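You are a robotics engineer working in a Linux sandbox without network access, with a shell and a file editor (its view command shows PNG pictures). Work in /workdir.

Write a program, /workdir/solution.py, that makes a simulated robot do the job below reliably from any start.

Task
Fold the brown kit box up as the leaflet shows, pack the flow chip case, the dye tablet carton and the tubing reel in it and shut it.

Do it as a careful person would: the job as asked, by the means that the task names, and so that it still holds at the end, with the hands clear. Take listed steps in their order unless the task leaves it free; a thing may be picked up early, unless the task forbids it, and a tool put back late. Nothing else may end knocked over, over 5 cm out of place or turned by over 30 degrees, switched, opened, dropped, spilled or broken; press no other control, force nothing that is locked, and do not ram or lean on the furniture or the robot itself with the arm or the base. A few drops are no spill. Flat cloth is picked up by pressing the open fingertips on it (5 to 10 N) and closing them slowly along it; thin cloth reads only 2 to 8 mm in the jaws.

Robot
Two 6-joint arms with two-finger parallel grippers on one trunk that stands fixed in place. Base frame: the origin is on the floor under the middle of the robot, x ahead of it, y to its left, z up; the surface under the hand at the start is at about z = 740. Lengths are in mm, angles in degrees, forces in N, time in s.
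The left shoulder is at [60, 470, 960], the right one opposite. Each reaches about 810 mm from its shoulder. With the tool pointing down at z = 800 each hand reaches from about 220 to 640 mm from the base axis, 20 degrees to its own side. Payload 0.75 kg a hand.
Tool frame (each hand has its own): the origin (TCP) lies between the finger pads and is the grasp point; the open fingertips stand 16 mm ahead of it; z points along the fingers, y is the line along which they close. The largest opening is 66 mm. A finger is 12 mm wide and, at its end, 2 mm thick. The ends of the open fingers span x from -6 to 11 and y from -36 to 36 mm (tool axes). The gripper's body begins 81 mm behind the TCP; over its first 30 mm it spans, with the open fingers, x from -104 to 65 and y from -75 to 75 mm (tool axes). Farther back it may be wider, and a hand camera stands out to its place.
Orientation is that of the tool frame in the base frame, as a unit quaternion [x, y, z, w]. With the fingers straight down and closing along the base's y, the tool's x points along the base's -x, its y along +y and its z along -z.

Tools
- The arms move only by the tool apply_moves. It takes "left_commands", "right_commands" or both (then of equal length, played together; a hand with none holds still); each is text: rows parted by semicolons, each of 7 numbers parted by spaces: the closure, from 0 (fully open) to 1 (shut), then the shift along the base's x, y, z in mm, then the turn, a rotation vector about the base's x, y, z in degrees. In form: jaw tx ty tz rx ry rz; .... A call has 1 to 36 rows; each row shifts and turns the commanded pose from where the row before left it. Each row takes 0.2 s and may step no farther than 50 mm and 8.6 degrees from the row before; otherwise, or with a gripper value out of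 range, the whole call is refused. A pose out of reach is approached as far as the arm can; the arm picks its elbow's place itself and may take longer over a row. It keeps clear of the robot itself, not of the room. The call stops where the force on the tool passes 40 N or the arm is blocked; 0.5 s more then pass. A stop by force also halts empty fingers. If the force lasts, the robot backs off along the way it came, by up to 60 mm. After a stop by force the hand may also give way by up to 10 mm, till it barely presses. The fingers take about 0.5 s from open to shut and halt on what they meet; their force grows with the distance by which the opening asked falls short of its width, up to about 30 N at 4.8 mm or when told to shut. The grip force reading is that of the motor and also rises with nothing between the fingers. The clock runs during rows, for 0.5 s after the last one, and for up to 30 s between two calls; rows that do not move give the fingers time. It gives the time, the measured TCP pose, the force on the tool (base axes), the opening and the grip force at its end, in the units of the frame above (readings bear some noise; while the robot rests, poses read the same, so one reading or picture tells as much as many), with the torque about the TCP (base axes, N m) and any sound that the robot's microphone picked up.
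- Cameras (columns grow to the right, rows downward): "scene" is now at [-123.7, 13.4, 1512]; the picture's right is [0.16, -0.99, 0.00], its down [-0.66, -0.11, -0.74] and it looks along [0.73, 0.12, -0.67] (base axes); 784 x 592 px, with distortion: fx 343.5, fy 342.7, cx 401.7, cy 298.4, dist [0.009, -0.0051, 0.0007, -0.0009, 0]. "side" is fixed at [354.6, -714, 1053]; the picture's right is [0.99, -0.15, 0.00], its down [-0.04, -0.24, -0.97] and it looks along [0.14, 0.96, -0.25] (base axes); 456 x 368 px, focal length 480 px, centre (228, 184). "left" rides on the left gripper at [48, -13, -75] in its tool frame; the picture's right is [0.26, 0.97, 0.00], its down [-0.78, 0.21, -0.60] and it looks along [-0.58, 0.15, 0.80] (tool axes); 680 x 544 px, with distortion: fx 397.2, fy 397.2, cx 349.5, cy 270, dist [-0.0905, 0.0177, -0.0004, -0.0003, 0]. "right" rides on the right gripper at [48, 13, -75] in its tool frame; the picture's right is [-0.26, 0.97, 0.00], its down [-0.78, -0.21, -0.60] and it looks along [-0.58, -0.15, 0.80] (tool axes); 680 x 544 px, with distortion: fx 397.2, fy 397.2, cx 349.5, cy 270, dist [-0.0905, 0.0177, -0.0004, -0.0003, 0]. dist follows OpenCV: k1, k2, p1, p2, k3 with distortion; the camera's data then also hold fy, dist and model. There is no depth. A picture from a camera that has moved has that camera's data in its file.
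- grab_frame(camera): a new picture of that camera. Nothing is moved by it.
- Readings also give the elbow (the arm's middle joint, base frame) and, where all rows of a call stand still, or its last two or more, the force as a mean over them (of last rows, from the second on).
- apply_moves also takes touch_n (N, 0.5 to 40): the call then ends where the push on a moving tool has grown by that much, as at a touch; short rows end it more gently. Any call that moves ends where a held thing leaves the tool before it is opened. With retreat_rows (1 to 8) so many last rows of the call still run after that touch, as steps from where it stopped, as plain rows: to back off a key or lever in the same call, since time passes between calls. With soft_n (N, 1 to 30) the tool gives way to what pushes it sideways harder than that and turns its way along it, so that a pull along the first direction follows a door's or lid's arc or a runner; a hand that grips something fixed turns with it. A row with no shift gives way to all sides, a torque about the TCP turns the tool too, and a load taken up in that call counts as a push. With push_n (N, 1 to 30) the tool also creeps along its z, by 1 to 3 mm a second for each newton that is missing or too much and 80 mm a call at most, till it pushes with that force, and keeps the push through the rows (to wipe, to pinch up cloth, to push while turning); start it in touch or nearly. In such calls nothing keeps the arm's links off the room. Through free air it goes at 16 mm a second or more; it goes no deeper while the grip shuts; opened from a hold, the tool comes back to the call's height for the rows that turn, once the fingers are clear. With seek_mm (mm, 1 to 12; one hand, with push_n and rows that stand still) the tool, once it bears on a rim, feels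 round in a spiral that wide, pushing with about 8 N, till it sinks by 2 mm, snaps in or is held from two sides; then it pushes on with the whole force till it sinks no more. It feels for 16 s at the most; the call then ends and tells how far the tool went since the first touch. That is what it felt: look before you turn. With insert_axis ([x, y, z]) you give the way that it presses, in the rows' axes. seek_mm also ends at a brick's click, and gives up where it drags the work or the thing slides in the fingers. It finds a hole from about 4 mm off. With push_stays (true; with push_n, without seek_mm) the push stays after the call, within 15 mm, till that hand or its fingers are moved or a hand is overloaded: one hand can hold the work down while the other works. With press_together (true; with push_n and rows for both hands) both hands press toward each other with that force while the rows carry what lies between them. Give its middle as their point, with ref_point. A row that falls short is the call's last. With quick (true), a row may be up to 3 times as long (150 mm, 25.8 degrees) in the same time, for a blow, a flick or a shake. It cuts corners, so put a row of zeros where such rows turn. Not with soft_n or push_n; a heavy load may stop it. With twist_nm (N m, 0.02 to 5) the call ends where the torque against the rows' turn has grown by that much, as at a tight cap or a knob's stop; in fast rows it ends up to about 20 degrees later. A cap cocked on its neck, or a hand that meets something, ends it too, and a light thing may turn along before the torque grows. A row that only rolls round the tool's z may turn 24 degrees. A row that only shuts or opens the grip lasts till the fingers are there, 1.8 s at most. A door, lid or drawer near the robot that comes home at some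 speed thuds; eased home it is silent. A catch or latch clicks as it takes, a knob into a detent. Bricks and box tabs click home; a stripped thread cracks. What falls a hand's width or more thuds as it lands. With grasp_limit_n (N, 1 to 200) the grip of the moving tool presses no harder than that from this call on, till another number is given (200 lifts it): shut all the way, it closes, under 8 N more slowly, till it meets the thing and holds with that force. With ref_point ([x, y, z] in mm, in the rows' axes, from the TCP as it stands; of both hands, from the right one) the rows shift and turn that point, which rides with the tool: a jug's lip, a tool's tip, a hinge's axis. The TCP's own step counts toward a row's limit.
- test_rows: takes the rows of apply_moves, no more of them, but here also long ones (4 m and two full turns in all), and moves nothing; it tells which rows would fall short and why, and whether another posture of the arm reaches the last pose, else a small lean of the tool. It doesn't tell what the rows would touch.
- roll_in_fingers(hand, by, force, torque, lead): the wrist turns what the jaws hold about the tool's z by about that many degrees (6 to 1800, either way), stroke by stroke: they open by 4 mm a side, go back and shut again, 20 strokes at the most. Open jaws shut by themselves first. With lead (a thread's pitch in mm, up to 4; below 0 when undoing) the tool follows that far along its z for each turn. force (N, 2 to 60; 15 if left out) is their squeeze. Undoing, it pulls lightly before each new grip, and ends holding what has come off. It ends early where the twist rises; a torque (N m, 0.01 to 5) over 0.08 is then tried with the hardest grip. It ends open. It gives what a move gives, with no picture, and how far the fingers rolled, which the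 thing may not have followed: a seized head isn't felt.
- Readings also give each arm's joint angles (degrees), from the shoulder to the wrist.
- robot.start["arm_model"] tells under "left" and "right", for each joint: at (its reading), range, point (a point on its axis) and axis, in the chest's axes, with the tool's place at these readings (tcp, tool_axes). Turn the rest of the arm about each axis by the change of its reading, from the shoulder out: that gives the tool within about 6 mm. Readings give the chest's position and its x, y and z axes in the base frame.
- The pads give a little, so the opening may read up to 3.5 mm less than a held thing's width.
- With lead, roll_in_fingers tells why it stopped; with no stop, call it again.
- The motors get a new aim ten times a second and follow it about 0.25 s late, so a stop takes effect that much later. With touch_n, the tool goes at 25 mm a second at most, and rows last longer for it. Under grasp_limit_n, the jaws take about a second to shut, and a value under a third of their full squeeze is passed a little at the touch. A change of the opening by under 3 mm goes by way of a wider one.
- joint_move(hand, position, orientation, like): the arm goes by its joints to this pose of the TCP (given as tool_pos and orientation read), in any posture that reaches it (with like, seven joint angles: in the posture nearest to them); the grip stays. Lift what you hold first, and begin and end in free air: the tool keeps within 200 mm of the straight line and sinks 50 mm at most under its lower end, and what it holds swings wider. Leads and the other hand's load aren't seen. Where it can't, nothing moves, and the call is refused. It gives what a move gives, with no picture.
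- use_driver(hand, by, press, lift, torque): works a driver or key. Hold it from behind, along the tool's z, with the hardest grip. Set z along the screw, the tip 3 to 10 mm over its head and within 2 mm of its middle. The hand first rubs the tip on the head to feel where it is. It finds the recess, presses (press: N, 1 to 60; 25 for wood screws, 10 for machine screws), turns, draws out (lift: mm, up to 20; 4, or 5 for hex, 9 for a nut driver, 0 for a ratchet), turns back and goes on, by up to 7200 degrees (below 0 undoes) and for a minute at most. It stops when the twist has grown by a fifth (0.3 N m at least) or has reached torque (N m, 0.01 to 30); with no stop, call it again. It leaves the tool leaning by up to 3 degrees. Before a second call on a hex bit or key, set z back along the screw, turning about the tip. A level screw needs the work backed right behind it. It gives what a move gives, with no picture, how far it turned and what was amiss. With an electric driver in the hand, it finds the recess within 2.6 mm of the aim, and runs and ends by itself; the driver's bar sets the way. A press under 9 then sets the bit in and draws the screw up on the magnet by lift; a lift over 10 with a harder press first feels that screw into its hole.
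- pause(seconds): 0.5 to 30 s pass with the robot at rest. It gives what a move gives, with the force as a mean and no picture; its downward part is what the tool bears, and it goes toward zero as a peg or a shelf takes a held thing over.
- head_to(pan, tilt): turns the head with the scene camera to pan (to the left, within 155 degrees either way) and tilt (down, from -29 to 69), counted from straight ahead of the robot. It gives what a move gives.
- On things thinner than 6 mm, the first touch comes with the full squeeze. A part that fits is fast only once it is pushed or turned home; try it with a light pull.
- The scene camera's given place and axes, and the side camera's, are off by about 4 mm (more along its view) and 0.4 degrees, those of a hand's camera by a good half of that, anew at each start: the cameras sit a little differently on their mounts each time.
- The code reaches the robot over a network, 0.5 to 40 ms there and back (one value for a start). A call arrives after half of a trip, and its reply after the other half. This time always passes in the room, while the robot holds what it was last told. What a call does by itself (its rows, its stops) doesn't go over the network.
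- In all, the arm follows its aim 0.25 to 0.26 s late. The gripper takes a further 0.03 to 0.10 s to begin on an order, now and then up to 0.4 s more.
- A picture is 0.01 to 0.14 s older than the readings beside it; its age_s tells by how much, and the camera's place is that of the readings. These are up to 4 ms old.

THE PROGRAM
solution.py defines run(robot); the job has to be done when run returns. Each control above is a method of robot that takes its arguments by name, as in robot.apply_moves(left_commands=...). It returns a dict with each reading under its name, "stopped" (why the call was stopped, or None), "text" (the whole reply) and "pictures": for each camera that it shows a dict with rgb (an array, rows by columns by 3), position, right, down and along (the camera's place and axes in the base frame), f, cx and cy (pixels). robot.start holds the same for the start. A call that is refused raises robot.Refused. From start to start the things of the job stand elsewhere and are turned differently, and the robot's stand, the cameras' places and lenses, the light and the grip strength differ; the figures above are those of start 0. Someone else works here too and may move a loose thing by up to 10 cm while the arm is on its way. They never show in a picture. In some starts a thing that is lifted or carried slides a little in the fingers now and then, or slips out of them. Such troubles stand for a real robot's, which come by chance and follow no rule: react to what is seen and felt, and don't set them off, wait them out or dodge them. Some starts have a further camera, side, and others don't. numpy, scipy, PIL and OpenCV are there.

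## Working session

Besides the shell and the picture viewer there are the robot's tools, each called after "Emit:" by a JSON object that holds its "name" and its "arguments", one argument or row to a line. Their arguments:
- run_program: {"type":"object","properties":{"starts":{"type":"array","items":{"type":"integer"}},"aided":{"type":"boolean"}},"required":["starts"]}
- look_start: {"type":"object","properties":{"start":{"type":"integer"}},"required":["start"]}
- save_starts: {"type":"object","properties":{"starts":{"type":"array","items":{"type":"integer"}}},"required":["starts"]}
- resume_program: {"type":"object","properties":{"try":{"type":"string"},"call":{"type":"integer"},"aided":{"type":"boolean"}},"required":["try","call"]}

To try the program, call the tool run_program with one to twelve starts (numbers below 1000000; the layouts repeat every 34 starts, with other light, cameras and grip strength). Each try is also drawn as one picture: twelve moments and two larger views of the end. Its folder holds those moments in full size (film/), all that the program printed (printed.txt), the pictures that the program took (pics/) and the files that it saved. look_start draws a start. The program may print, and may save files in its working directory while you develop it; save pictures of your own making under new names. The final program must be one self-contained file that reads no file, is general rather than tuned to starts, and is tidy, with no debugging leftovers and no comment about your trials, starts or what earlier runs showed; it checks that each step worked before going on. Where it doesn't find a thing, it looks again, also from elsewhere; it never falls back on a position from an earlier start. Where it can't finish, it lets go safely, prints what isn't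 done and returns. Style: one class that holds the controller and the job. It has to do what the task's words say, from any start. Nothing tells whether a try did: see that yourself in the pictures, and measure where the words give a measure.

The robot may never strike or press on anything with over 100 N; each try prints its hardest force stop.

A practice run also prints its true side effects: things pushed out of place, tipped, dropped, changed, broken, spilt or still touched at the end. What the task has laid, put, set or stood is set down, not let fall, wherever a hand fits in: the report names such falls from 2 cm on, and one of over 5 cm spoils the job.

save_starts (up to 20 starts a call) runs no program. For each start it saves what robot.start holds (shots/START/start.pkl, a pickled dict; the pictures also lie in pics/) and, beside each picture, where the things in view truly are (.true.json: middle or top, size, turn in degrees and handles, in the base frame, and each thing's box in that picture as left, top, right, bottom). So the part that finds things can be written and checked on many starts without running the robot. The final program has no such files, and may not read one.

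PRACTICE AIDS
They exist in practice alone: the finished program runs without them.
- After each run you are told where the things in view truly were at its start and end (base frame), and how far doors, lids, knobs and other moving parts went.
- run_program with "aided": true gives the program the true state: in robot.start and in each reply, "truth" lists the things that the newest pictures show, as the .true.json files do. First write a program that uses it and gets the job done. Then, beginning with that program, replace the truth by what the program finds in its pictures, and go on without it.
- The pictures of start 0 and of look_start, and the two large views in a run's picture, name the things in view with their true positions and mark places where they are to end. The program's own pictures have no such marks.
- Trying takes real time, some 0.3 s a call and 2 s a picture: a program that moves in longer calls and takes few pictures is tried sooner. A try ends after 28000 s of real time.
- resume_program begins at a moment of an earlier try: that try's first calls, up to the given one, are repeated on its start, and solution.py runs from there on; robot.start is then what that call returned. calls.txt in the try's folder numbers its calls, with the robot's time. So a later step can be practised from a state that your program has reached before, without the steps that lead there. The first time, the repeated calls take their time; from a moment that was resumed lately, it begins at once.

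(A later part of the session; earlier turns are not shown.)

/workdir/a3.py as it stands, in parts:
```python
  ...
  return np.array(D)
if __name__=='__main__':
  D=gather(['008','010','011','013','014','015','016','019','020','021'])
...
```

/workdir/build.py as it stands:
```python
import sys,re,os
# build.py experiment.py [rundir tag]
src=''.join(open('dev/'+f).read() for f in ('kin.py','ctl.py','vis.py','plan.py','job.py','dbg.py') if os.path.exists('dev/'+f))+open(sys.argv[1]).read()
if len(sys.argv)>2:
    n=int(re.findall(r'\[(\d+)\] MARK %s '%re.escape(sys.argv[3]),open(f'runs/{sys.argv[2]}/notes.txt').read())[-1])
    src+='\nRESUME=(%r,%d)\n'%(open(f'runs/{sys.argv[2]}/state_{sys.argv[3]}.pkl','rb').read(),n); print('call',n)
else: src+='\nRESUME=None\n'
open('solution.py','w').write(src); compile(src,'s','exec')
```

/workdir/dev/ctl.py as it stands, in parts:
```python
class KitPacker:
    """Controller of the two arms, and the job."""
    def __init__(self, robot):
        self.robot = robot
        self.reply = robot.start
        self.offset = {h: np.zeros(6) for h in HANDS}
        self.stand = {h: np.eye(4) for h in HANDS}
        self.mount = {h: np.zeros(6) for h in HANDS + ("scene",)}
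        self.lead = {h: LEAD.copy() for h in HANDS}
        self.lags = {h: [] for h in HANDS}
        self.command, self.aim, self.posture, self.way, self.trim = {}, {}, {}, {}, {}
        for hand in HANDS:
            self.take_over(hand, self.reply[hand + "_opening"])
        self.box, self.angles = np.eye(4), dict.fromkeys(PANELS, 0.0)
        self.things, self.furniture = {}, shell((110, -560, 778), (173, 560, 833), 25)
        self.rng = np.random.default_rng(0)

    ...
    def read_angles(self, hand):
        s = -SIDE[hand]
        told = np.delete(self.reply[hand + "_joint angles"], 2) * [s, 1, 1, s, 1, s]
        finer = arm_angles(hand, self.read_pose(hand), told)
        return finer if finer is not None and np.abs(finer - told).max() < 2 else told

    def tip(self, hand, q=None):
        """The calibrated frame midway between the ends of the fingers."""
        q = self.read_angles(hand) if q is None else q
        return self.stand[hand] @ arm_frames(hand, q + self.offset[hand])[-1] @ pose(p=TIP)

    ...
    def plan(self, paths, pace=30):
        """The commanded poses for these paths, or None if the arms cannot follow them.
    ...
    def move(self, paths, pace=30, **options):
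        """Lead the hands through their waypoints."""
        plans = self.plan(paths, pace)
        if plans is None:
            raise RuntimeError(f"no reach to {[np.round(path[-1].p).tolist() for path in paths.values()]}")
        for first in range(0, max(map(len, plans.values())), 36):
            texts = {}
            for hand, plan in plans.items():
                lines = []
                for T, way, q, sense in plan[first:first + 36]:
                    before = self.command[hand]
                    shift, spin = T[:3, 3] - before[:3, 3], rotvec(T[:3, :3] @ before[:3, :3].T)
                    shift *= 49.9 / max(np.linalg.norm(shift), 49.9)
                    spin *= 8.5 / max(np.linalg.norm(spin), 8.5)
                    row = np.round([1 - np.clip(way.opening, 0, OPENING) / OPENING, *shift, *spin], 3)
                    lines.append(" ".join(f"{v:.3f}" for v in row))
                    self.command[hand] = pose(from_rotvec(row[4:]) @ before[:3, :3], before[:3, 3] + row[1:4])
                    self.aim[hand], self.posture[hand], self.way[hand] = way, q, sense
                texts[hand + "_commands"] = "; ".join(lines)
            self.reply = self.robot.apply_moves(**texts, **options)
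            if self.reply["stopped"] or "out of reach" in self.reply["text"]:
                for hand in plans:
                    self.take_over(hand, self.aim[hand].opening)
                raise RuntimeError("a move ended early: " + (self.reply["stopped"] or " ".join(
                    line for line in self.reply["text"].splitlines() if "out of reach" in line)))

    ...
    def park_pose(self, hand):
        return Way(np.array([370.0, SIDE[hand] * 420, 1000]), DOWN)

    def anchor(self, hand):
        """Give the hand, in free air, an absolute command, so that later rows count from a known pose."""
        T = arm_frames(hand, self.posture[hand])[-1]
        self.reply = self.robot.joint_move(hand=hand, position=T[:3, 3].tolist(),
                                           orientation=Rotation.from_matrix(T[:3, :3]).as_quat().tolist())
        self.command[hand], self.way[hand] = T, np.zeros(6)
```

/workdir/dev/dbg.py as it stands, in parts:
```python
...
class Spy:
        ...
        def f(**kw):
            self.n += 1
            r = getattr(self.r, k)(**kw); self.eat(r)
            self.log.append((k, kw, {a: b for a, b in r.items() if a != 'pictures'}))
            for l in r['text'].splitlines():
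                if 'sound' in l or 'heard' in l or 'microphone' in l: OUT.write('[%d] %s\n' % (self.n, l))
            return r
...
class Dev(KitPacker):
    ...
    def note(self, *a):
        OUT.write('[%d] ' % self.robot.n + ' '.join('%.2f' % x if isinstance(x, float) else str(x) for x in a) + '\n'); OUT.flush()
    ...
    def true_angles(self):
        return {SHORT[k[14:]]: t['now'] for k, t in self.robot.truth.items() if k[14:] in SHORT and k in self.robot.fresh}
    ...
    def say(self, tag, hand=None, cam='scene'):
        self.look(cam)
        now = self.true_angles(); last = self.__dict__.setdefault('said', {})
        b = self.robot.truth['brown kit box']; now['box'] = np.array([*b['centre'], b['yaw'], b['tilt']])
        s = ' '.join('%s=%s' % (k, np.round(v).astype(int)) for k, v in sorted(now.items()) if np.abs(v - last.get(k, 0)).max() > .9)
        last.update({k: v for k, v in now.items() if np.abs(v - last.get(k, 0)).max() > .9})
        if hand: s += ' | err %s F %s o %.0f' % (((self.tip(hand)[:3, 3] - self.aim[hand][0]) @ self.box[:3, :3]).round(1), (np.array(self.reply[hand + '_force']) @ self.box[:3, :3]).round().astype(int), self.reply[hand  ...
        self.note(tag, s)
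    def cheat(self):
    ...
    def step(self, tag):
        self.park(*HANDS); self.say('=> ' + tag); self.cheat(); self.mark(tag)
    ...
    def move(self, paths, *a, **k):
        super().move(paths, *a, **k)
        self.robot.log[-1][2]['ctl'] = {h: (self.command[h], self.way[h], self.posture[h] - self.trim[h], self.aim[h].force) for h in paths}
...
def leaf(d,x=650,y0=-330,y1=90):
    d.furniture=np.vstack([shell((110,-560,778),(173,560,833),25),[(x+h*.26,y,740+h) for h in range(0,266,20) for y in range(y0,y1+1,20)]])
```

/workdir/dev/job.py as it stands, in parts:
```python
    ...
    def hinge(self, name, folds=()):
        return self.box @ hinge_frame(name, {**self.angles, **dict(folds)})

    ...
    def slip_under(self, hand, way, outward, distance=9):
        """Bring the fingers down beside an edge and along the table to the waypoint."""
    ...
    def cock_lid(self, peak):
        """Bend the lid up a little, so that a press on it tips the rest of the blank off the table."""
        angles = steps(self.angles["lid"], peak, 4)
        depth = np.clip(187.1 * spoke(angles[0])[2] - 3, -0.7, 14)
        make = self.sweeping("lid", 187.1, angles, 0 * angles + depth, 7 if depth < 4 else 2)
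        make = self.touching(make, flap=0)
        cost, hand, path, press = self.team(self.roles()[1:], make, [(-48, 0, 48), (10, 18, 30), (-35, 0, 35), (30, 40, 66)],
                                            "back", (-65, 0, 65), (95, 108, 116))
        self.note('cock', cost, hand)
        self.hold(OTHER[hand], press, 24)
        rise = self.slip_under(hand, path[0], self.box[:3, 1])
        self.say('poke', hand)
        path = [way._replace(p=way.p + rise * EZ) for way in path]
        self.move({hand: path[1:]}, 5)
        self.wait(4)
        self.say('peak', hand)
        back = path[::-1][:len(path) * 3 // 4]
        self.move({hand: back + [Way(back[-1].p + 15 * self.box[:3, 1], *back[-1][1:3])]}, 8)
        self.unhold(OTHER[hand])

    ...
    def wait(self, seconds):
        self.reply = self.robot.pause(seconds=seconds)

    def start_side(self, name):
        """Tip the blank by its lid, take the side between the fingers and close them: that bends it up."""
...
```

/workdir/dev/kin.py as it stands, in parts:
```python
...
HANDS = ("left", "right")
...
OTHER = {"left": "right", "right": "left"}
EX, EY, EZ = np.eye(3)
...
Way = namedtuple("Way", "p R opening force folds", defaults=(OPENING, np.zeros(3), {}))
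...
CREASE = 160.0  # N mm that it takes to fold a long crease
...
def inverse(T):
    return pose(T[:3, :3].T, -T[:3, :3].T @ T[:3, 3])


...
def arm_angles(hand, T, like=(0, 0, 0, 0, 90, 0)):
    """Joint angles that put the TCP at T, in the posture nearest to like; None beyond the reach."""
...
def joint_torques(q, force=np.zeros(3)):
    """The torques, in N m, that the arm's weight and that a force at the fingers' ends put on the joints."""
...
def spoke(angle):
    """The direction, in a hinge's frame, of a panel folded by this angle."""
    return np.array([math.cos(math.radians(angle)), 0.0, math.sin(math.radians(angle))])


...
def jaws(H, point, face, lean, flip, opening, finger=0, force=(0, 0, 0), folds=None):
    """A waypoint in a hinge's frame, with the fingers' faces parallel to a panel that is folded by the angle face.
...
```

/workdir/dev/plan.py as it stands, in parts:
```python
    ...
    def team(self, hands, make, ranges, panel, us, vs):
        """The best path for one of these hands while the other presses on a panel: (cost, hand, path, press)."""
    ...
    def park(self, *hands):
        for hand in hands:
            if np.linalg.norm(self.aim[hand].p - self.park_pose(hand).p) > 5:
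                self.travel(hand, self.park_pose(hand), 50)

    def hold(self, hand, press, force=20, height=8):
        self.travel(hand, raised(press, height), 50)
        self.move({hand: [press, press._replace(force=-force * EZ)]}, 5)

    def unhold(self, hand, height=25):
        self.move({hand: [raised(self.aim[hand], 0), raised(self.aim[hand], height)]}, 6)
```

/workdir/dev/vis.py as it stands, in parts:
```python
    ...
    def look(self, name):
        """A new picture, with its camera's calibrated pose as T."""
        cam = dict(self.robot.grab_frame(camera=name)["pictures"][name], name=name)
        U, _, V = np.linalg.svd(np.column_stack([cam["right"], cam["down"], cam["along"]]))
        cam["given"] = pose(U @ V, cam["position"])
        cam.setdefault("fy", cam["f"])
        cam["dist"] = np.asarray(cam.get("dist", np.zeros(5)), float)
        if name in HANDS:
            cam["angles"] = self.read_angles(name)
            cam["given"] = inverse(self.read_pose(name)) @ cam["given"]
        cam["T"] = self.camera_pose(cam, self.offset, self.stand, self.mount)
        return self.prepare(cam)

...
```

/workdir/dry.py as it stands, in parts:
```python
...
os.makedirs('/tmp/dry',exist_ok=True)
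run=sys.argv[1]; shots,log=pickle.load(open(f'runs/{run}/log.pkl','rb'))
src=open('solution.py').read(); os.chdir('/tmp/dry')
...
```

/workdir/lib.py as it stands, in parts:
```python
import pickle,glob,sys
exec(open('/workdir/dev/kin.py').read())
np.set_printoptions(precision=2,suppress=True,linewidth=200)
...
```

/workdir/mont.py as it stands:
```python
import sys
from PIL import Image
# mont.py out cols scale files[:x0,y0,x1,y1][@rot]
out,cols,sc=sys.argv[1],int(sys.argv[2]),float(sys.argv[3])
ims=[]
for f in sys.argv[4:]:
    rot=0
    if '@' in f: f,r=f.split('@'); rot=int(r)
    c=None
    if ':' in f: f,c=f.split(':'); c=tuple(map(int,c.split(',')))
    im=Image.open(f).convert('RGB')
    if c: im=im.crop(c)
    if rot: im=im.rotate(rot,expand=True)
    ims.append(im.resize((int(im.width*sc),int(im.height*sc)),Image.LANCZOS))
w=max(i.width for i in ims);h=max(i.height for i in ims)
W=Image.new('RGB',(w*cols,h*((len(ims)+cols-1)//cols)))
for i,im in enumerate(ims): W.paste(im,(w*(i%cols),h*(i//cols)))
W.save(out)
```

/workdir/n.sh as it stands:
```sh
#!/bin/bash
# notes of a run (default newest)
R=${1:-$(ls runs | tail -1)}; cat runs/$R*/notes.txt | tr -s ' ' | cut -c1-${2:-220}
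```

Emit:
{"name": "resume_program", "arguments": {
  "try": "010_start2",
  "call": 42,
  "aided": true
}}

```text
start 2: the program ran to its end; ended at 211 s after 35 calls; force stops 0; side effects: none; picture: runs/023_start2/film.png
truly, at the start (base frame, mm): brown kit box middle [409.0, 7.0, 741.0], turned -174.0 degrees; flow chip case middle [539.0, 295.0, 749.0], turned 75.0 degrees; brown kit box inside top [409.0, 6.0, 743.0], turned -174.0 degrees; dye tablet carton middle [351.0, 259.0, 749.0], turned 76.0 degrees; tubing reel middle [324.0, -370.0, 749.0], turned -8.0 degrees; brown kit box right back ear middle [312.0, -105.0, 741.0], turned to 0.0 degrees (shut 90.0, open 0.0); brown kit box right lid wing middle [333.0, -204.0, 741.0], turned to 0.0 degrees (shut 90.0, open 0.0); brown kit box back wall middle [419.0, -95.0, 741.0], turned to -0.0 degrees (shut 90.0, open 0.0); brown kit box lid middle [429.0, -191.0, 741.0], turned to 0.0 degrees (shut 90.0, open 0.0); brown kit box right side middle [302.0, -4.0, 741.0], turned to -0.0 degrees (shut 90.0, open 0.0); brown kit box inner wall middle [393.0, 166.0, 741.0], turned to -0.0 degrees (shut 90.0, open 0.0); brown kit box lid flap middle [438.0, -283.0, 741.0], turned to 0.0 degrees (shut 90.0, open 0.0); brown kit box wall top middle [395.0, 138.0, 741.0], turned to -0.0 degrees (shut 90.0, open 0.0); brown kit box left back ear middle [525.0, -83.0, 741.0], turned to 0.0 degrees (shut 90.0, open 0.0); brown kit box left lid wing middle [525.0, -185.0, 741.0], turned to 0.0 degrees (shut 90.0, open 0.0); brown kit box front wall middle [398.0, 109.0, 741.0], turned to -0.0 degrees (shut 90.0, open 0.0)
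truly, at the end (base frame, mm): brown kit box middle [408.0, 7.0, 742.0], turned -174.0 degrees; flow chip case middle [539.0, 295.0, 749.0], turned 75.0 degrees; brown kit box inside top [408.0, 5.0, 743.0], turned -174.0 degrees; dye tablet carton middle [351.0, 259.0, 749.0], turned 76.0 degrees; tubing reel middle [324.0, -370.0, 749.0], turned -8.0 degrees; brown kit box lid flap middle [438.0, -283.0, 742.0], turned to 0.5 degrees (shut 90.0, open 0.0); brown kit box right lid wing middle [333.0, -204.0, 742.0], turned to 0.2 degrees (shut 90.0, open 0.0); brown kit box lid middle [428.0, -192.0, 741.0], turned to 0.0 degrees (shut 90.0, open 0.0); brown kit box inner wall middle [392.0, 166.0, 742.0], turned to 0.0 degrees (shut 90.0, open 0.0); brown kit box left lid wing middle [525.0, -185.0, 742.0], turned to 0.3 degrees (shut 90.0, open 0.0); brown kit box wall top middle [395.0, 137.0, 742.0], turned to -0.0 degrees (shut 90.0, open 0.0); brown kit box right back ear middle [312.0, -105.0, 742.0], turned to 0.1 degrees (shut 90.0, open 0.0); brown kit box front wall middle [398.0, 108.0, 742.0], turned to 0.0 degrees (shut 90.0, open 0.0); brown kit box back wall middle [419.0, -95.0, 742.0], turned to -0.0 degrees (shut 90.0, open 0.0); brown kit box left front ear middle [505.0, 119.0, 742.0], turned to -0.0 degrees (shut 90.0, open 0.0); brown kit box right front ear middle [292.0, 98.0, 742.0], turned to -0.0 degrees (shut 90.0, open 0.0)
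truly, parts that move: brown kit box right back ear turns from 90 (shut) to 0 (open) degrees: 0 at the start, 0 to 0.1 on the way, 0.1 at the end; brown kit box right lid wing turns from 90 (shut) to 0 (open) degrees: 0 at the start, 0 to 0.2 on the way, 0.2 at the end; brown kit box back wall turns from 90 (shut) to 0 (open) degrees: -0 at the start, -0 to 0.1 on the way, -0 at the end; brown kit box lid turns from 90 (shut) to 0 (open) degrees: 0 at the start, 0 to 0.1 on the way, 0 at the end; brown kit box right side turns from 90 (shut) to 0 (open) degrees: -0 at the start, -0 to 0.1 on the way, 0.1 at the end; brown kit box inner wall turns from 90 (shut) to 0 (open) degrees: -0 at the start, -0 to -0 on the way, 0 at the end; brown kit box lid flap turns from 90 (shut) to 0 (open) degrees: 0 at the start, 0 to 0.6 on the way, 0.5 at the end; brown kit box wall top turns from 90 (shut) to 0 (open) degrees: -0 at the start, -0 to -0 on the way, -0 at the end
EXCEPTION
```

```bash
cd /workdir && ./n.sh
```

```text
[43] start box=[ 409 7 741 -174 0]
[43] cock 0.25 right
[50] poke box=[ 408 7 741 -174 0] | err [-0.3 0.6 0.5] F [4 7 2] o 41
[53] peak | err [ 5.6 -12.5 -1.4] F [ 0 0 -2] o 40
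[58] => cock 
[58] MARK cock t 164.80
[58] fork side+ 0.38 left
[61] tipped | err [-0.6 -0.2 -0.3] F [-2 0 20] o 0
[68] under | err [-6. -1.4 10.2] F [ 0 -3 0] o 66
[70] half | err [-8.3 -5.6 6.1] F [-1 4 -2] o 16
[72] forked | err [-1.4 -3.1 5.3] F [ 0 -3 1] o 5
[77] => s+ box=[ 408 7 742 -174 0]
[77] MARK s+ t 210.80
[77] fork side- inf None
[77] Traceback (most recent call last): / File "solution.py", line 999, in run / File "solution.py", line 1018, in experiment / File "solution.py", line 794, in start_side / KeyError: None
```

```bash
cd /workdir && cat > lg.py <<'E'
# lg.py run hand [first last]: tip path in the box frame from a run's log
import sys,pickle,glob,os
src=''.join(open('/workdir/dev/'+f).read() for f in ('kin.py','ctl.py','vis.py','plan.py','job.py')); exec(src)
np.set_printoptions(precision=1,suppress=True,linewidth=200)
def load(run):
    run=sorted(glob.glob(f'/workdir/runs/{run}*'))[0]; shots,log=pickle.load(open(run+'/log.pkl','rb')); return run,shots,log
def packer(state):
    d=KitPacker.__new__(KitPacker); d.__dict__.update(state); d.aim={h:Way(*w) for h,w in d.aim.items()}; return d
if __name__=='__main__':
    run,shots,log=load(sys.argv[1]); h=sys.argv[2]
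    n0=shots[0]['n']-[l[0] for l in log].index('grab_frame')
    for i,(k,kw,r) in enumerate(log,n0):
        if int(sys.argv[3])<=i<=int(sys.argv[4]) and h+'_commands' in kw:
            d=packer(min(shots,key=lambda s:abs(s['n']-i-1))['state']); d.reply=r; T=inverse(d.box)@d.tip(h); s=''
            if 'ctl' in r: s='goal %s cmd %s'%((inverse(d.box)@d.tip(h,r['ctl'][h][2]))[:3,3],(inverse(d.box)@d.tip(h,arm_angles(h,r['ctl'][h][0])))[:3,3])
            print(i,kw[h+'_commands'].count(';')+1,'tip',T[:3,3],s,'z',(T[:3,2]*100).astype(int),'y',(T[:3,1]*100).astype(int),'F',(np.array(r[h+'_force'])@d.box[:3,:3]).round().astype(int),'q',d.read_angles(h).astype(int))
E
python3 lg.py 023 right 46 53;  python3 lg.py 023 left 62 72; python3 mont.py pics/a.png 3 1.4 $(ls runs/023*/pics/*scene.png | sed -n '2,3p' | sed 's/$/:250,100,650,400/') $(ls runs/023*/pics/*left.png | head -1 | sed 's/$/:150,100,500,400/')
```

```text
47 17 tip [ -0.3 305.6  14.4] goal [ -0.  304.9  14.8] cmd [ -3.1 302.5  19. ] z [  0 -31 -95] y [  0 -95  31] F [-2  0  2] q [ 16  31 107  25  41  -8]
48 5 tip [  0.9 305.6   6.8] goal [  0.  304.9   4.4] cmd [ -4.5 302.4   9.2] z [  0 -31 -95] y [  0 -95  31] F [5 2 9] q [ 16  32 107  26  40  -8]
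49 6 tip [ -0.3 296.5   7. ] goal [ -0.  295.9   6.5] cmd [ -4.3 279.3  14.6] z [  0 -30 -95] y [  0 -95  30] F [4 7 2] q [ 17  32 106  26  40  -7]
51 21 tip [  6.4 262.5  91.8] goal [  0.  274.7  94.5] cmd [ -3.1 257.9 109.9] z [  0 -32 -94] y [  1 -94  32] F [ 1  1 -2] q [ 22  22 103  21  51   2]
62 26 tip [129.8 -28.6  18.9] goal [130.9 -27.1  16.4] cmd [129.5 -18.7  26. ] z [-23 -18 -95] y [-96   0  24] F [ 0 -3  1] q [-72  49  71  21  67   3]
63 1 tip [129.4 -28.   17. ] goal [130.9 -27.1  16.4] cmd [130.5 -17.4  23.9] z [-23 -18 -95] y [-97   0  24] F [ 1 -3  2] q [-72  49  70  21  67   4]
64 1 tip [129.4 -27.9  16.9] goal [130.9 -27.1  16.4] cmd [131.7 -16.6  23.3] z [-23 -18 -95] y [-97   0  24] F [ 0 -3  1] q [-72  49  70  21  67   4]
65 1 tip [129.4 -27.8  16.9] goal [130.9 -27.1  16.4] cmd [133.  -15.9  22.9] z [-23 -18 -95] y [-97   0  24] F [ 0 -3  0] q [-72  49  70  21  67   4]
66 5 tip [129.4 -27.7  16.9] goal [130.9 -27.1   6.9] cmd [132.9 -15.9  13.4] z [-23 -18 -95] y [-96   0  24] F [ 0 -1  1] q [-72  49  70  21  67   4]
67 13 tip [102.9 -28.5  26.7] goal [108.9 -27.1  16.6] cmd [101.8 -19.8  24.1] z [-23 -18 -95] y [-96   0  24] F [ 0 -3  0] q [-70  49  68  21  68   7]
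69 13 tip [111.5 -32.7  20.9] goal [119.7 -27.1  14.8] cmd [117.  -19.8  28.2] z [-24 -19 -95] y [-96   0  24] F [-1  4 -2] q [-70  49  70  21  67   6]
71 19 tip [ 90.7 -30.2  49.3] goal [ 92.1 -27.1  44. ] cmd [ 89.9 -20.   49.2] z [-23 -19 -95] y [-97   0  23] F [ 0 -3  1] q [-68  47  66  21  71  10]
```

View /workdir/pics/a.png

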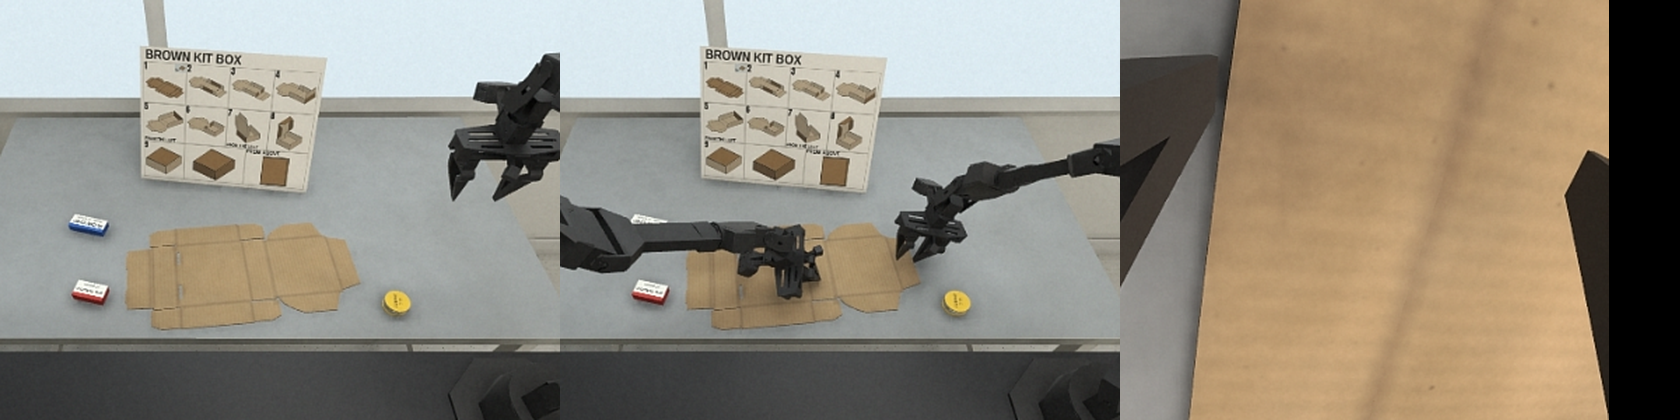

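```bash
cd /workdir && cat > a6.py <<'E'
from lg import *
np.set_printoptions(precision=2)
run,shots,log=load('023')
n0=shots[0]['n']-[l[0] for l in log].index('grab_frame')
for h in HANDS:
  last=None
  for i,(k,kw,r) in enumerate(log,n0):
    if 'ctl' in r and h in r['ctl']:
        d=packer(shots[0]['state']); d.reply=r; q=d.read_angles(h); T,sense,goal,f=r['ctl'][h]; c=arm_angles(h,T,q)
        print(i,h[0],'c-q',c-q,'sense',sense.round().astype(int),'dq',(q-last if last is not None else 0*q)[:3],'w',joint_torques(q)[0][1:5],f.round()); last=q
print(log[66-n0][2]['text'][:900]); print(d.lead)
E
python3 a6.py | tr -s ' '
```

```text
45 l c-q [-0.16 -0.6 -1.31 0.04 -0.11 -0.56] sense [-1 1 -1 -1 -1 -1] dq [-0. 0. 0.] w [8.55 3.24 0.08 0.27] [0. 0. 0.]
46 l c-q [-0.14 2.21 1.3 0.53 1.32 0.08] sense [-1 1 -1 -1 -1 1] dq [-0.01 1.09 -0.58] w [8.58 3.22 0.08 0.27] [ 0. 0. -24.]
55 l c-q [-0.16 -2.43 -0.36 0.06 0.04 -0.12] sense [-1 -1 1 1 1 -1] dq [ 0.01 -2.37 0.72] w [8.52 3.27 0.08 0.27] [0. 0. 0.]
56 l c-q [ 0.27 -1.07 -0.38 0.01 0.22 0.22] sense [ 1 -1 1 1 1 1] dq [ 46.28 -60.84 40.19] w [ 3.63 3.4 -0.04 0.01] [0. 0. 0.]
62 l c-q [-0.3 -0.09 -1.48 0.21 0.01 0.62] sense [-1 1 -1 1 -1 1] dq [-61.37 56.6 -36.26] w [ 7.95 2.92 -0.17 -0.09] [0. 0. 0.]
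63 l c-q [-0.44 -0.05 -1.54 0.15 0. 0.5 ] sense [-1 1 -1 0 -1 1] dq [ 0.03 0.34 -0.28] w [ 7.97 2.91 -0.17 -0.09] [0. 0. 0.]
64 l c-q [-0.58 0.04 -1.64 0.1 0.01 0.21] sense [-1 1 -1 -1 -1 0] dq [-0. 0.02 -0.01] w [ 7.97 2.91 -0.17 -0.09] [0. 0. 0.]
65 l c-q [-0.71 0.11 -1.7 0.06 -0.01 -0.21] sense [-1 1 -1 -1 -1 -1] dq [-0. 0.02 -0.04] w [ 7.97 2.92 -0.17 -0.09] [0. 0. 0.]
66 l c-q [-0.68 1.19 -1.81 0.11 -0.85 -0.44] sense [-1 1 -1 1 -1 -1] dq [-0.02 -0.04 0.09] w [ 7.97 2.91 -0.17 -0.09] [0. 0. 0.]
67 l c-q [-0.24 1.03 -1.57 0.32 -0.64 -0.46] sense [ 1 1 -1 1 1 1] dq [ 2.8 0.08 -2.31] w [ 8.05 2.99 -0.17 -0.08] [2. 0. 0.]
69 l c-q [-0.93 -0.2 -1.4 -0.07 -0.28 -0.68] sense [-1 -1 1 -1 1 1] dq [-0.86 -0.21 1.79] w [ 7.98 2.93 -0.17 -0.09] [ 2. 0. -1.]
71 l c-q [-0.28 0.86 -1.79 0.14 -0.55 -0.48] sense [ 1 1 -1 1 1 1] dq [ 2.2 -1.29 -3.61] w [ 8.05 3.07 -0.18 -0.08] [ 0. 0. -2.]
73 l c-q [-1.03 -0.56 -1.53 0.3 -0.8 -0.55] sense [-1 -1 -1 -1 1 1] dq [-0.81 -2.01 -3.27] w [ 8.06 3.19 -0.19 -0.08] [0. 0. 0.]
75 l c-q [-1.15 -0.74 2.86 0.05 -2.57 -1.5 ] sense [ 1 1 1 -1 -1 -1] dq [ 59.48 -52.56 40.59] w [ 3.74 3.42 -0.04 0.01] [0. 0. 0.]
47 r c-q [ 0.33 -0.39 -0.49 -0.13 0.38 0.28] sense [ 1 1 1 1 -1 -1] dq [0. 0. 0.] w [ 6.18 2.29 -0.11 -0.03] [0. 0. 0.]
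48 r c-q [ 0.29 0.06 -0.78 0.11 -0.12 -0.19] sense [ 1 1 0 1 -1 -1] dq [0.02 1.03 0.09] w [ 6.21 2.24 -0.11 -0.04] [0. 0. 0.]
49 r c-q [ 1.88 -0.36 -1.16 0.8 0.24 0.14] sense [ 1 1 -1 -1 -1 1] dq [ 1.28 0.27 -0.65] w [ 6.25 2.26 -0.11 -0.03] [-1. 7. 0.]
51 r c-q [ 0.3 -1.46 -1.65 -0.43 0.76 0.93] sense [ 1 -1 -1 -1 1 1] dq [ 4.39 -10.25 -2.67] w [ 5.95 2.8 -0.14 -0. ] [-1. 7. -3.]
54 r c-q [-0.02 -1.57 0.01 0.04 -0.1 0.2 ] sense [-1 -1 1 1 1 -1] dq [-6.34 6.5 2.81] w [ 6.11 2.42 -0.12 -0.03] [0. 0. 0.]
57 r c-q [ 0.05 -0.49 -1.5 -0.15 0.59 0.58] sense [-1 -1 -1 -1 1 1] dq [ -5.8 -36.74 0.09] w [3.61 3.4 0.02 0. ] [0. 0. 0.]
59 r c-q [ 0.14 -0.56 -1.01 0.17 0.13 -0.35] sense [ 1 1 -1 -1 -1 -1] dq [ 29.77 44.83 -19.57] w [ 7.13 2.83 0.01 -0.01] [0. 0. 0.]
60 r c-q [ 0.14 0.97 0.64 0.21 0.18 -0.07] sense [ 1 1 1 -1 -1 -1] dq [-0.03 4.07 0.44] w [ 7.25 2.67 0.01 -0.01] [ 0. 0. -18.]
74 r c-q [ 0.17 -2.22 -0.84 0.11 0.08 0.04] sense [ 1 -1 -1 -1 1 -1] dq [ 0. -3.35 -0.61] w [ 7.16 2.8 0.01 -0.01] [0. 0. 0.]
76 r c-q [ 0.04 -0.8 -0.72 -0.05 0.42 0.67] sense [-1 -1 1 -1 1 1] dq [-29.68 -44.91 19.6 ] w [ 3.66 3.38 0.02 -0.01] [0. 0. 0.]
time_s: 183.9
left_tool_pos: [272.8, 6.4, 771.9]
left_orientation: [0.676, 0.716, 0.173, 0.04]
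left_force: [-0.5, 1.2, 0.7]
left_wrist_torque: [0.05, -0.01, 0.03]
left_opening: 66.1
left_finger_force: 0.0
left_joint angles: [72.9, 49.3, 0.0, 70.9, -21.3, 67.3, -4.3]
left_elbow: [137.9, 215.0, 1109.9]
right_tool_pos: [428.5, -172.2, 758.0]
right_orientation: [-0.702, 0.712, -0.012, -0.006]
right_force: [0.4, 0.7, 18.6]
right_wrist_torque: [-0.05, -0.01, 0.01]
right_opening: 0.0
right_finger_force: 19.1
right_joint angles: [39.6, 41.2, 0.0, 87.8, -1.9, 51.6, -48.5]
right_elbow: [246.9, -316.0, 1146.9]
left joints allow a turn about the tool's z of: [0.0, 0.0]
chest position: [-0.2, 0.1, 959.9]
chest axes: [[1.0, 0.0, 0.0002], [0.0, 1.0, -0.0001], [-0.0002, 0.0001, 1.0]]
head pan, tilt: [-0.1, 55.1]
{'left': array([[ 0.23, 0.74, 0.53, 0.03, 0.19, 0.25],
 [ 0. , -0.14, -0.2 , -0.91, -1.09, -0. ],
 [-0.01, 0.01, -0.05, 0.14, 0.17, -0.05]]), 'right': array([[ 0.23, 0.7 , 0.44, 0.07, 0.16, 0.22],
 [ 0. , -0.15, -0.2 , -0.94, -0.13, -0. ],
 [-0.02, -0.07, -0.12, 0.14, 0.08, -0.01]])}
```

```bash
cd /workdir
sed -i 's/shell((110, -560, 778), (173, 560, 833), 25)/shell((110, -560, 770), (185, 560, 845), 25)/' dev/ctl.py; sed -i 's/shell((110,-560,778),(173,560,833),25)/shell((110,-560,770),(185,560,845),25)/' dev/dbg.py
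python3 - <<'E'
s=open('/workdir/dev/job.py').read()
s=s.replace("""        self.say('poke', hand)
        path = [way._replace(p=way.p + rise * EZ) for way in path]
        self.move({hand: path[1:]}, 5)
        self.wait(4)""","""        self.say('poke', hand, hand)
        path = [way._replace(p=way.p + rise * EZ) for way in path]
        for z in (2, 4, 6, 9):
            self.move({hand: [path[0]._replace(p=path[0].p + z * EZ)]}, 2); self.say('z', hand, hand); self.note(self.true_angles().get('lid'), self.true_angles().get('flap'))
        self.move({hand: path[1:]}, 5)
        self.wait(4)""")
open('/workdir/dev/job.py','w').write(s)
s=open('/workdir/dev/plan.py').read()
s=s.replace("""self.park_pose(hand), 50)
""","""self.park_pose(hand), 50)
                self.anchor(hand)
""")
open('/workdir/dev/plan.py','w').write(s)
E
cat > e12.py <<'E'
def experiment(d):
    leaf(d); d.say('start'); d.cheat()
    d.cock_lid(28); d.step('cock')
    if d.angles['lid']<4: return
    d.start_side('side+'); d.step('s+')
    d.start_side('side-'); d.step('s-')
E
python3 build.py e12.py 010_start2 cal
```

```text
call 42
```

Emit:
{"name": "resume_program", "arguments": {
  "try": "010_start2",
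  "call": 42,
  "aided": true
}}

```text
start 2: the program ran to its end; ended at 172 s after 29 calls; force stops 0; side effects: none; picture: runs/024_start2/film.png
truly, at the start (base frame, mm): brown kit box middle [409.0, 7.0, 741.0], turned -174.0 degrees; flow chip case middle [539.0, 295.0, 749.0], turned 75.0 degrees; brown kit box inside top [409.0, 6.0, 743.0], turned -174.0 degrees; dye tablet carton middle [351.0, 259.0, 749.0], turned 76.0 degrees; tubing reel middle [324.0, -370.0, 749.0], turned -8.0 degrees; brown kit box right back ear middle [312.0, -105.0, 741.0], turned to 0.0 degrees (shut 90.0, open 0.0); brown kit box right lid wing middle [333.0, -204.0, 741.0], turned to 0.0 degrees (shut 90.0, open 0.0); brown kit box back wall middle [419.0, -95.0, 741.0], turned to -0.0 degrees (shut 90.0, open 0.0); brown kit box lid middle [429.0, -191.0, 741.0], turned to 0.0 degrees (shut 90.0, open 0.0); brown kit box right side middle [302.0, -4.0, 741.0], turned to -0.0 degrees (shut 90.0, open 0.0); brown kit box inner wall middle [393.0, 166.0, 741.0], turned to -0.0 degrees (shut 90.0, open 0.0); brown kit box lid flap middle [438.0, -283.0, 741.0], turned to 0.0 degrees (shut 90.0, open 0.0); brown kit box wall top middle [395.0, 138.0, 741.0], turned to -0.0 degrees (shut 90.0, open 0.0); brown kit box left back ear middle [525.0, -83.0, 741.0], turned to 0.0 degrees (shut 90.0, open 0.0); brown kit box left lid wing middle [525.0, -185.0, 741.0], turned to 0.0 degrees (shut 90.0, open 0.0); brown kit box front wall middle [398.0, 109.0, 741.0], turned to -0.0 degrees (shut 90.0, open 0.0)
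truly, at the end (base frame, mm): brown kit box middle [408.0, 7.0, 741.0], turned -174.0 degrees; flow chip case middle [539.0, 295.0, 749.0], turned 75.0 degrees; brown kit box inside top [408.0, 6.0, 743.0], turned -174.0 degrees; dye tablet carton middle [351.0, 259.0, 749.0], turned 76.0 degrees; tubing reel middle [324.0, -370.0, 749.0], turned -8.0 degrees; brown kit box lid flap middle [438.0, -283.0, 742.0], turned to 0.8 degrees (shut 90.0, open 0.0); brown kit box right lid wing middle [333.0, -204.0, 742.0], turned to 0.1 degrees (shut 90.0, open 0.0); brown kit box lid middle [429.0, -191.0, 741.0], turned to -0.0 degrees (shut 90.0, open 0.0); brown kit box inner wall middle [392.0, 166.0, 742.0], turned to -0.0 degrees (shut 90.0, open 0.0); brown kit box wall top middle [394.0, 138.0, 742.0], turned to -0.0 degrees (shut 90.0, open 0.0); brown kit box left lid wing middle [525.0, -184.0, 741.0], turned to 0.0 degrees (shut 90.0, open 0.0); brown kit box front wall middle [397.0, 109.0, 742.0], turned to 0.0 degrees (shut 90.0, open 0.0); brown kit box right back ear middle [312.0, -105.0, 742.0], turned to 0.2 degrees (shut 90.0, open 0.0); brown kit box left front ear middle [504.0, 120.0, 742.0], turned to -0.0 degrees (shut 90.0, open 0.0); brown kit box back wall middle [419.0, -94.0, 741.0], turned to -0.0 degrees (shut 90.0, open 0.0); brown kit box right front ear middle [291.0, 98.0, 742.0], turned to -0.0 degrees (shut 90.0, open 0.0)
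truly, parts that move: brown kit box right back ear turns from 90 (shut) to 0 (open) degrees: 0 at the start, 0 to 0.2 on the way, 0.2 at the end; brown kit box right lid wing turns from 90 (shut) to 0 (open) degrees: 0 at the start, 0 to 0.1 on the way, 0.1 at the end; brown kit box back wall turns from 90 (shut) to 0 (open) degrees: -0 at the start, -0 to -0 on the way, -0 at the end; brown kit box lid turns from 90 (shut) to 0 (open) degrees: 0 at the start, 0 to 2.6 on the way, -0 at the end; brown kit box right side turns from 90 (shut) to 0 (open) degrees: -0 at the start, -0 to 0.1 on the way, 0.1 at the end; brown kit box inner wall turns from 90 (shut) to 0 (open) degrees: -0 at the start, -0 to -0 on the way, -0 at the end; brown kit box lid flap turns from 90 (shut) to 0 (open) degrees: 0 at the start, 0 to 0.8 on the way, 0.8 at the end; brown kit box wall top turns from 90 (shut) to 0 (open) degrees: -0 at the start, -0 to -0 on the way, -0 at the end
```

```bash
cd /workdir && ./n.sh; python3 mont.py pics/a.png 3 1.2 $(ls runs/024*/pics/*right.png | sed -n '1p;3p;5p' | sed 's/$/:150,100,550,400/')
```

```text
[43] start box=[ 409 7 741 -174 0]
[43] cock 0.25 right
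[53] poke | err [-0.1 0.3 1.2] F [3 6 1] o 41
[55] z | err [-0.1 0.1 -0.8] F [ 0 5 -1] o 41
[55] 0.10 -0.00
[57] z box=[ 408 7 741 -174 0] | err [-0.4 -0.4 -0.4] F [ 0 8 -1] o 41
[57] 0.90 -0.00
[59] z lid=1 | err [-0.7 -0.3 -0.5] F [-1 7 -2] o 41
[59] 1.40 -0.00
[61] z box=[ 408 8 741 -174 0] lid=3 | err [-0.8 -0.4 0.1] F [-1 7 -1] o 41
[61] 2.60 0.00
[64] peak lid=0 | err [ 5.3 -13. 0.8] F [ 0 1 -1] o 40
[71] => cock box=[ 408 7 741 -174 0]
[71] MARK cock t 172.10
```

View /workdir/pics/a.png

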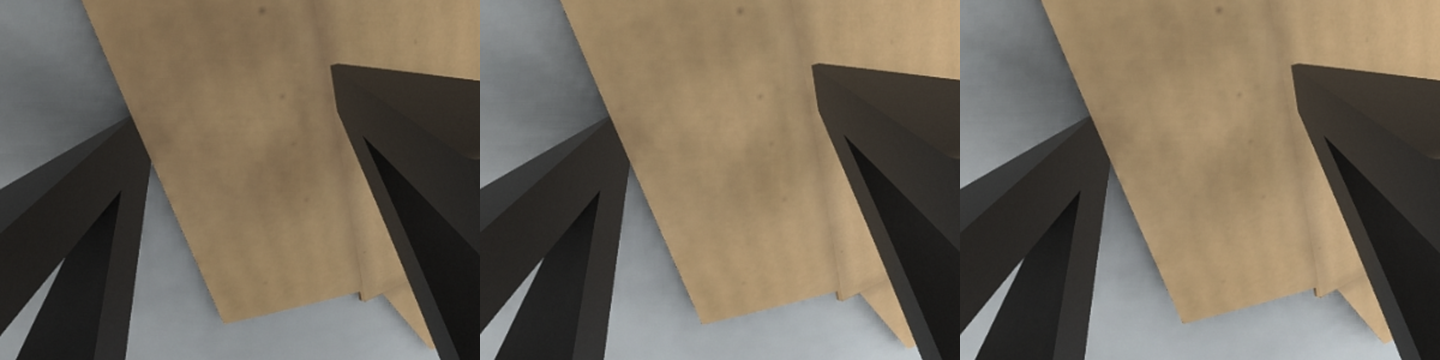

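```bash
cd /workdir && python3 - <<'E'
s=open('/workdir/dev/job.py').read()
s=s.replace("""        for z in (2, 4, 6, 9):
            self.move({hand: [path[0]._replace(p=path[0].p + z * EZ)]}, 2); self.say('z', hand, hand); self.note(self.true_angles().get('lid'), self.true_angles().get('flap'))
        self.move({hand: path[1:]}, 5)
""","""        for way in path[1:]:
            self.move({hand: [way]}, 5); self.say('z', hand, hand)
""")
open('/workdir/dev/job.py','w').write(s)
E
python3 build.py e12.py 010_start2 cal
```

```text
call 42
```

Emit:
{"name": "resume_program", "arguments": {
  "try": "010_start2",
  "call": 42,
  "aided": true
}}

```text
start 2: the program ran to its end; ended at 170 s after 31 calls; force stops 0; side effects: none; picture: runs/025_start2/film.png
truly, at the start (base frame, mm): brown kit box middle [409.0, 7.0, 741.0], turned -174.0 degrees; flow chip case middle [539.0, 295.0, 749.0], turned 75.0 degrees; brown kit box inside top [409.0, 6.0, 743.0], turned -174.0 degrees; dye tablet carton middle [351.0, 259.0, 749.0], turned 76.0 degrees; tubing reel middle [324.0, -370.0, 749.0], turned -8.0 degrees; brown kit box right back ear middle [312.0, -105.0, 741.0], turned to 0.0 degrees (shut 90.0, open 0.0); brown kit box right lid wing middle [333.0, -204.0, 741.0], turned to 0.0 degrees (shut 90.0, open 0.0); brown kit box back wall middle [419.0, -95.0, 741.0], turned to -0.0 degrees (shut 90.0, open 0.0); brown kit box lid middle [429.0, -191.0, 741.0], turned to 0.0 degrees (shut 90.0, open 0.0); brown kit box right side middle [302.0, -4.0, 741.0], turned to -0.0 degrees (shut 90.0, open 0.0); brown kit box inner wall middle [393.0, 166.0, 741.0], turned to -0.0 degrees (shut 90.0, open 0.0); brown kit box lid flap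 middle [438.0, -283.0, 741.0], turned to 0.0 degrees (shut 90.0, open 0.0); brown kit box wall top middle [395.0, 138.0, 741.0], turned to -0.0 degrees (shut 90.0, open 0.0); brown kit box left back ear middle [525.0, -83.0, 741.0], turned to 0.0 degrees (shut 90.0, open 0.0); brown kit box left lid wing middle [525.0, -185.0, 741.0], turned to 0.0 degrees (shut 90.0, open 0.0); brown kit box front wall middle [398.0, 109.0, 741.0], turned to -0.0 degrees (shut 90.0, open 0.0)
truly, at the end (base frame, mm): brown kit box middle [409.0, 7.0, 742.0], turned -174.0 degrees; flow chip case middle [539.0, 295.0, 749.0], turned 75.0 degrees; brown kit box inside top [409.0, 5.0, 743.0], turned -174.0 degrees; dye tablet carton middle [351.0, 259.0, 749.0], turned 76.0 degrees; tubing reel middle [324.0, -370.0, 749.0], turned -8.0 degrees; brown kit box lid flap middle [440.0, -283.0, 742.0], turned to 0.9 degrees (shut 90.0, open 0.0); brown kit box right lid wing middle [334.0, -205.0, 742.0], turned to 0.1 degrees (shut 90.0, open 0.0); brown kit box lid middle [430.0, -192.0, 741.0], turned to 0.0 degrees (shut 90.0, open 0.0); brown kit box inner wall middle [392.0, 165.0, 742.0], turned to -0.0 degrees (shut 90.0, open 0.0); brown kit box left lid wing middle [526.0, -185.0, 741.0], turned to 0.0 degrees (shut 90.0, open 0.0); brown kit box wall top middle [395.0, 137.0, 742.0], turned to -0.0 degrees (shut 90.0, open 0.0); brown kit box front wall middle [398.0, 108.0, 742.0], turned to 0.0 degrees (shut 90.0, open 0.0); brown kit box right back ear middle [313.0, -106.0, 742.0], turned to 0.2 degrees (shut 90.0, open 0.0); brown kit box left front ear middle [505.0, 120.0, 742.0], turned to -0.0 degrees (shut 90.0, open 0.0); brown kit box back wall middle [420.0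, -95.0, 742.0], turned to -0.0 degrees (shut 90.0, open 0.0); brown kit box right front ear middle [292.0, 97.0, 742.0], turned to -0.0 degrees (shut 90.0, open 0.0)
truly, parts that move: brown kit box right back ear turns from 90 (shut) to 0 (open) degrees: 0 at the start, 0 to 0.2 on the way, 0.2 at the end; brown kit box right lid wing turns from 90 (shut) to 0 (open) degrees: 0 at the start, 0 to 0.1 on the way, 0.1 at the end; brown kit box back wall turns from 90 (shut) to 0 (open) degrees: -0 at the start, -0 to -0 on the way, -0 at the end; brown kit box lid turns from 90 (shut) to 0 (open) degrees: 0 at the start, 0 to 11.1 on the way, 0 at the end; brown kit box right side turns from 90 (shut) to 0 (open) degrees: -0 at the start, -0 to 0.1 on the way, 0.1 at the end; brown kit box inner wall turns from 90 (shut) to 0 (open) degrees: -0 at the start, -0 to -0 on the way, -0 at the end; brown kit box lid flap turns from 90 (shut) to 0 (open) degrees: 0 at the start, 0 to 2.4 on the way, 0.9 at the end; brown kit box wall top turns from 90 (shut) to 0 (open) degrees: -0 at the start, -0 to -0 on the way, -0 at the end
```

```bash
cd /workdir && ./n.sh; python3 mont.py pics/a.png 5 2 $(ls runs/025*/pics/*right.png | sed -n '1,5p' | sed 's/$/:200,140,340,280/')
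```

```text
[43] start box=[ 409 7 741 -174 0]
[43] cock 0.25 right
[50] poke | err [-0.3 0.4 0.3] F [4 6 2] o 41
[52] z box=[ 408 7 741 -174 0] lid=4 | err [-1.3 -0.2 -1. ] F [-1 6 -3] o 41
[54] z flap=1 lid=7 | err [-1.3 0.3 -1.2] F [-1 4 -2] o 41
[56] z flap=2 lid=11 | err [-1.1 -0.2 -1.2] F [-1 4 -2] o 41
[58] z box=[ 408 8 741 -174 0] flap=1 lid=0 | err [ 4.5 -13.5 -0.4] F [ 1 0 -2] o 40
[60] z | err [ 4.9 -11.8 -0.7] F [ 1 0 -1] o 40
[62] z | err [ 5.5 -12.1 -2.8] F [ 0 0 -2] o 40
[64] z | err [ 5.9 -13. -2.6] F [ 1 1 -2] o 40
[66] peak | err [ 5. -13.5 -1.3] F [-1 0 -2] o 40
[73] => cock box=[ 409 7 742 -174 0]
[73] MARK cock t 169.80
```

View /workdir/pics/a.png

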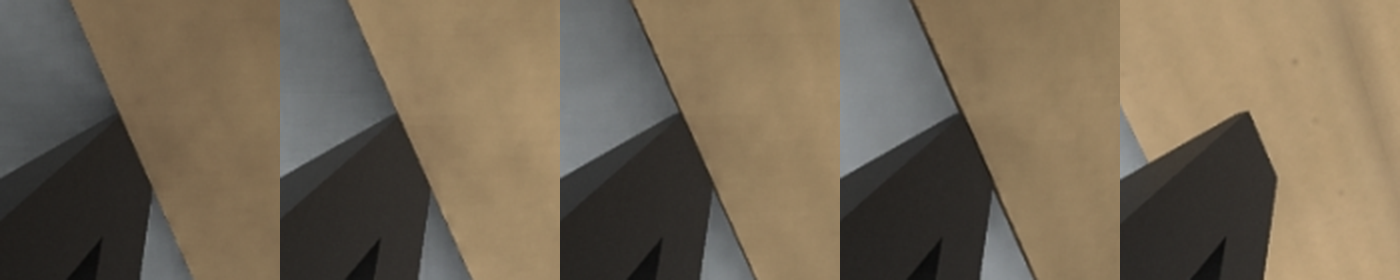

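```bash
cd /workdir && cat > e13.py <<'E'
def poke(d,name,L,hands,panel,us,vs,srange,rel,pre,angles,follow=1):
    H=d.hinge(name)
    def make(flip,along,lean):
        return [jaws(H,L*spoke(a)-0.8*spoke(a+90)+along*EY,90-rel+follow*a,lean,flip,50,-1,min(a/12,1)*CREASE/L*spoke(a+90)-pre*spoke(a),{name:a,'flap':0}) for a in angles]
    cost,hand,path,press=d.team(hands,make,[srange,(-35,0,35)],panel,us,vs); d.note(name,cost,hand)
    d.hold(OTHER[hand],press,24)
    rise=d.slip_under(hand,path[0],H[:3,0]); d.say('poke',hand,hand)
    for w in path[1:]:
        d.move({hand:[w._replace(p=w.p+rise*EZ)]},4); d.say('a%d'%w.folds[name],hand,hand)
        if w.folds[name]>10 and d.true_angles()[name]<w.folds[name]/3: break
    d.move({hand:[Way(d.aim[hand].p+12*H[:3,0],*d.aim[hand][1:3])]},6); d.unhold(OTHER[hand])
def experiment(d):
    leaf(d); d.say('start'); d.cheat()
    poke(d,'side+',51.2,['right'],'base',(-55,0,55),(-60,0,60),(-50,0,50),12,7,[0,4,8,12,16,20,26,32,40]); d.step('a')
    poke(d,'lid',187.1,['right'],'back',(-65,0,65),(95,108,116),(-40,0,40),12,7,[0,4,8,12,16,20,24,30]); d.step('cock')
E
python3 build.py e13.py 010_start2 cal
```

```text
call 42
```

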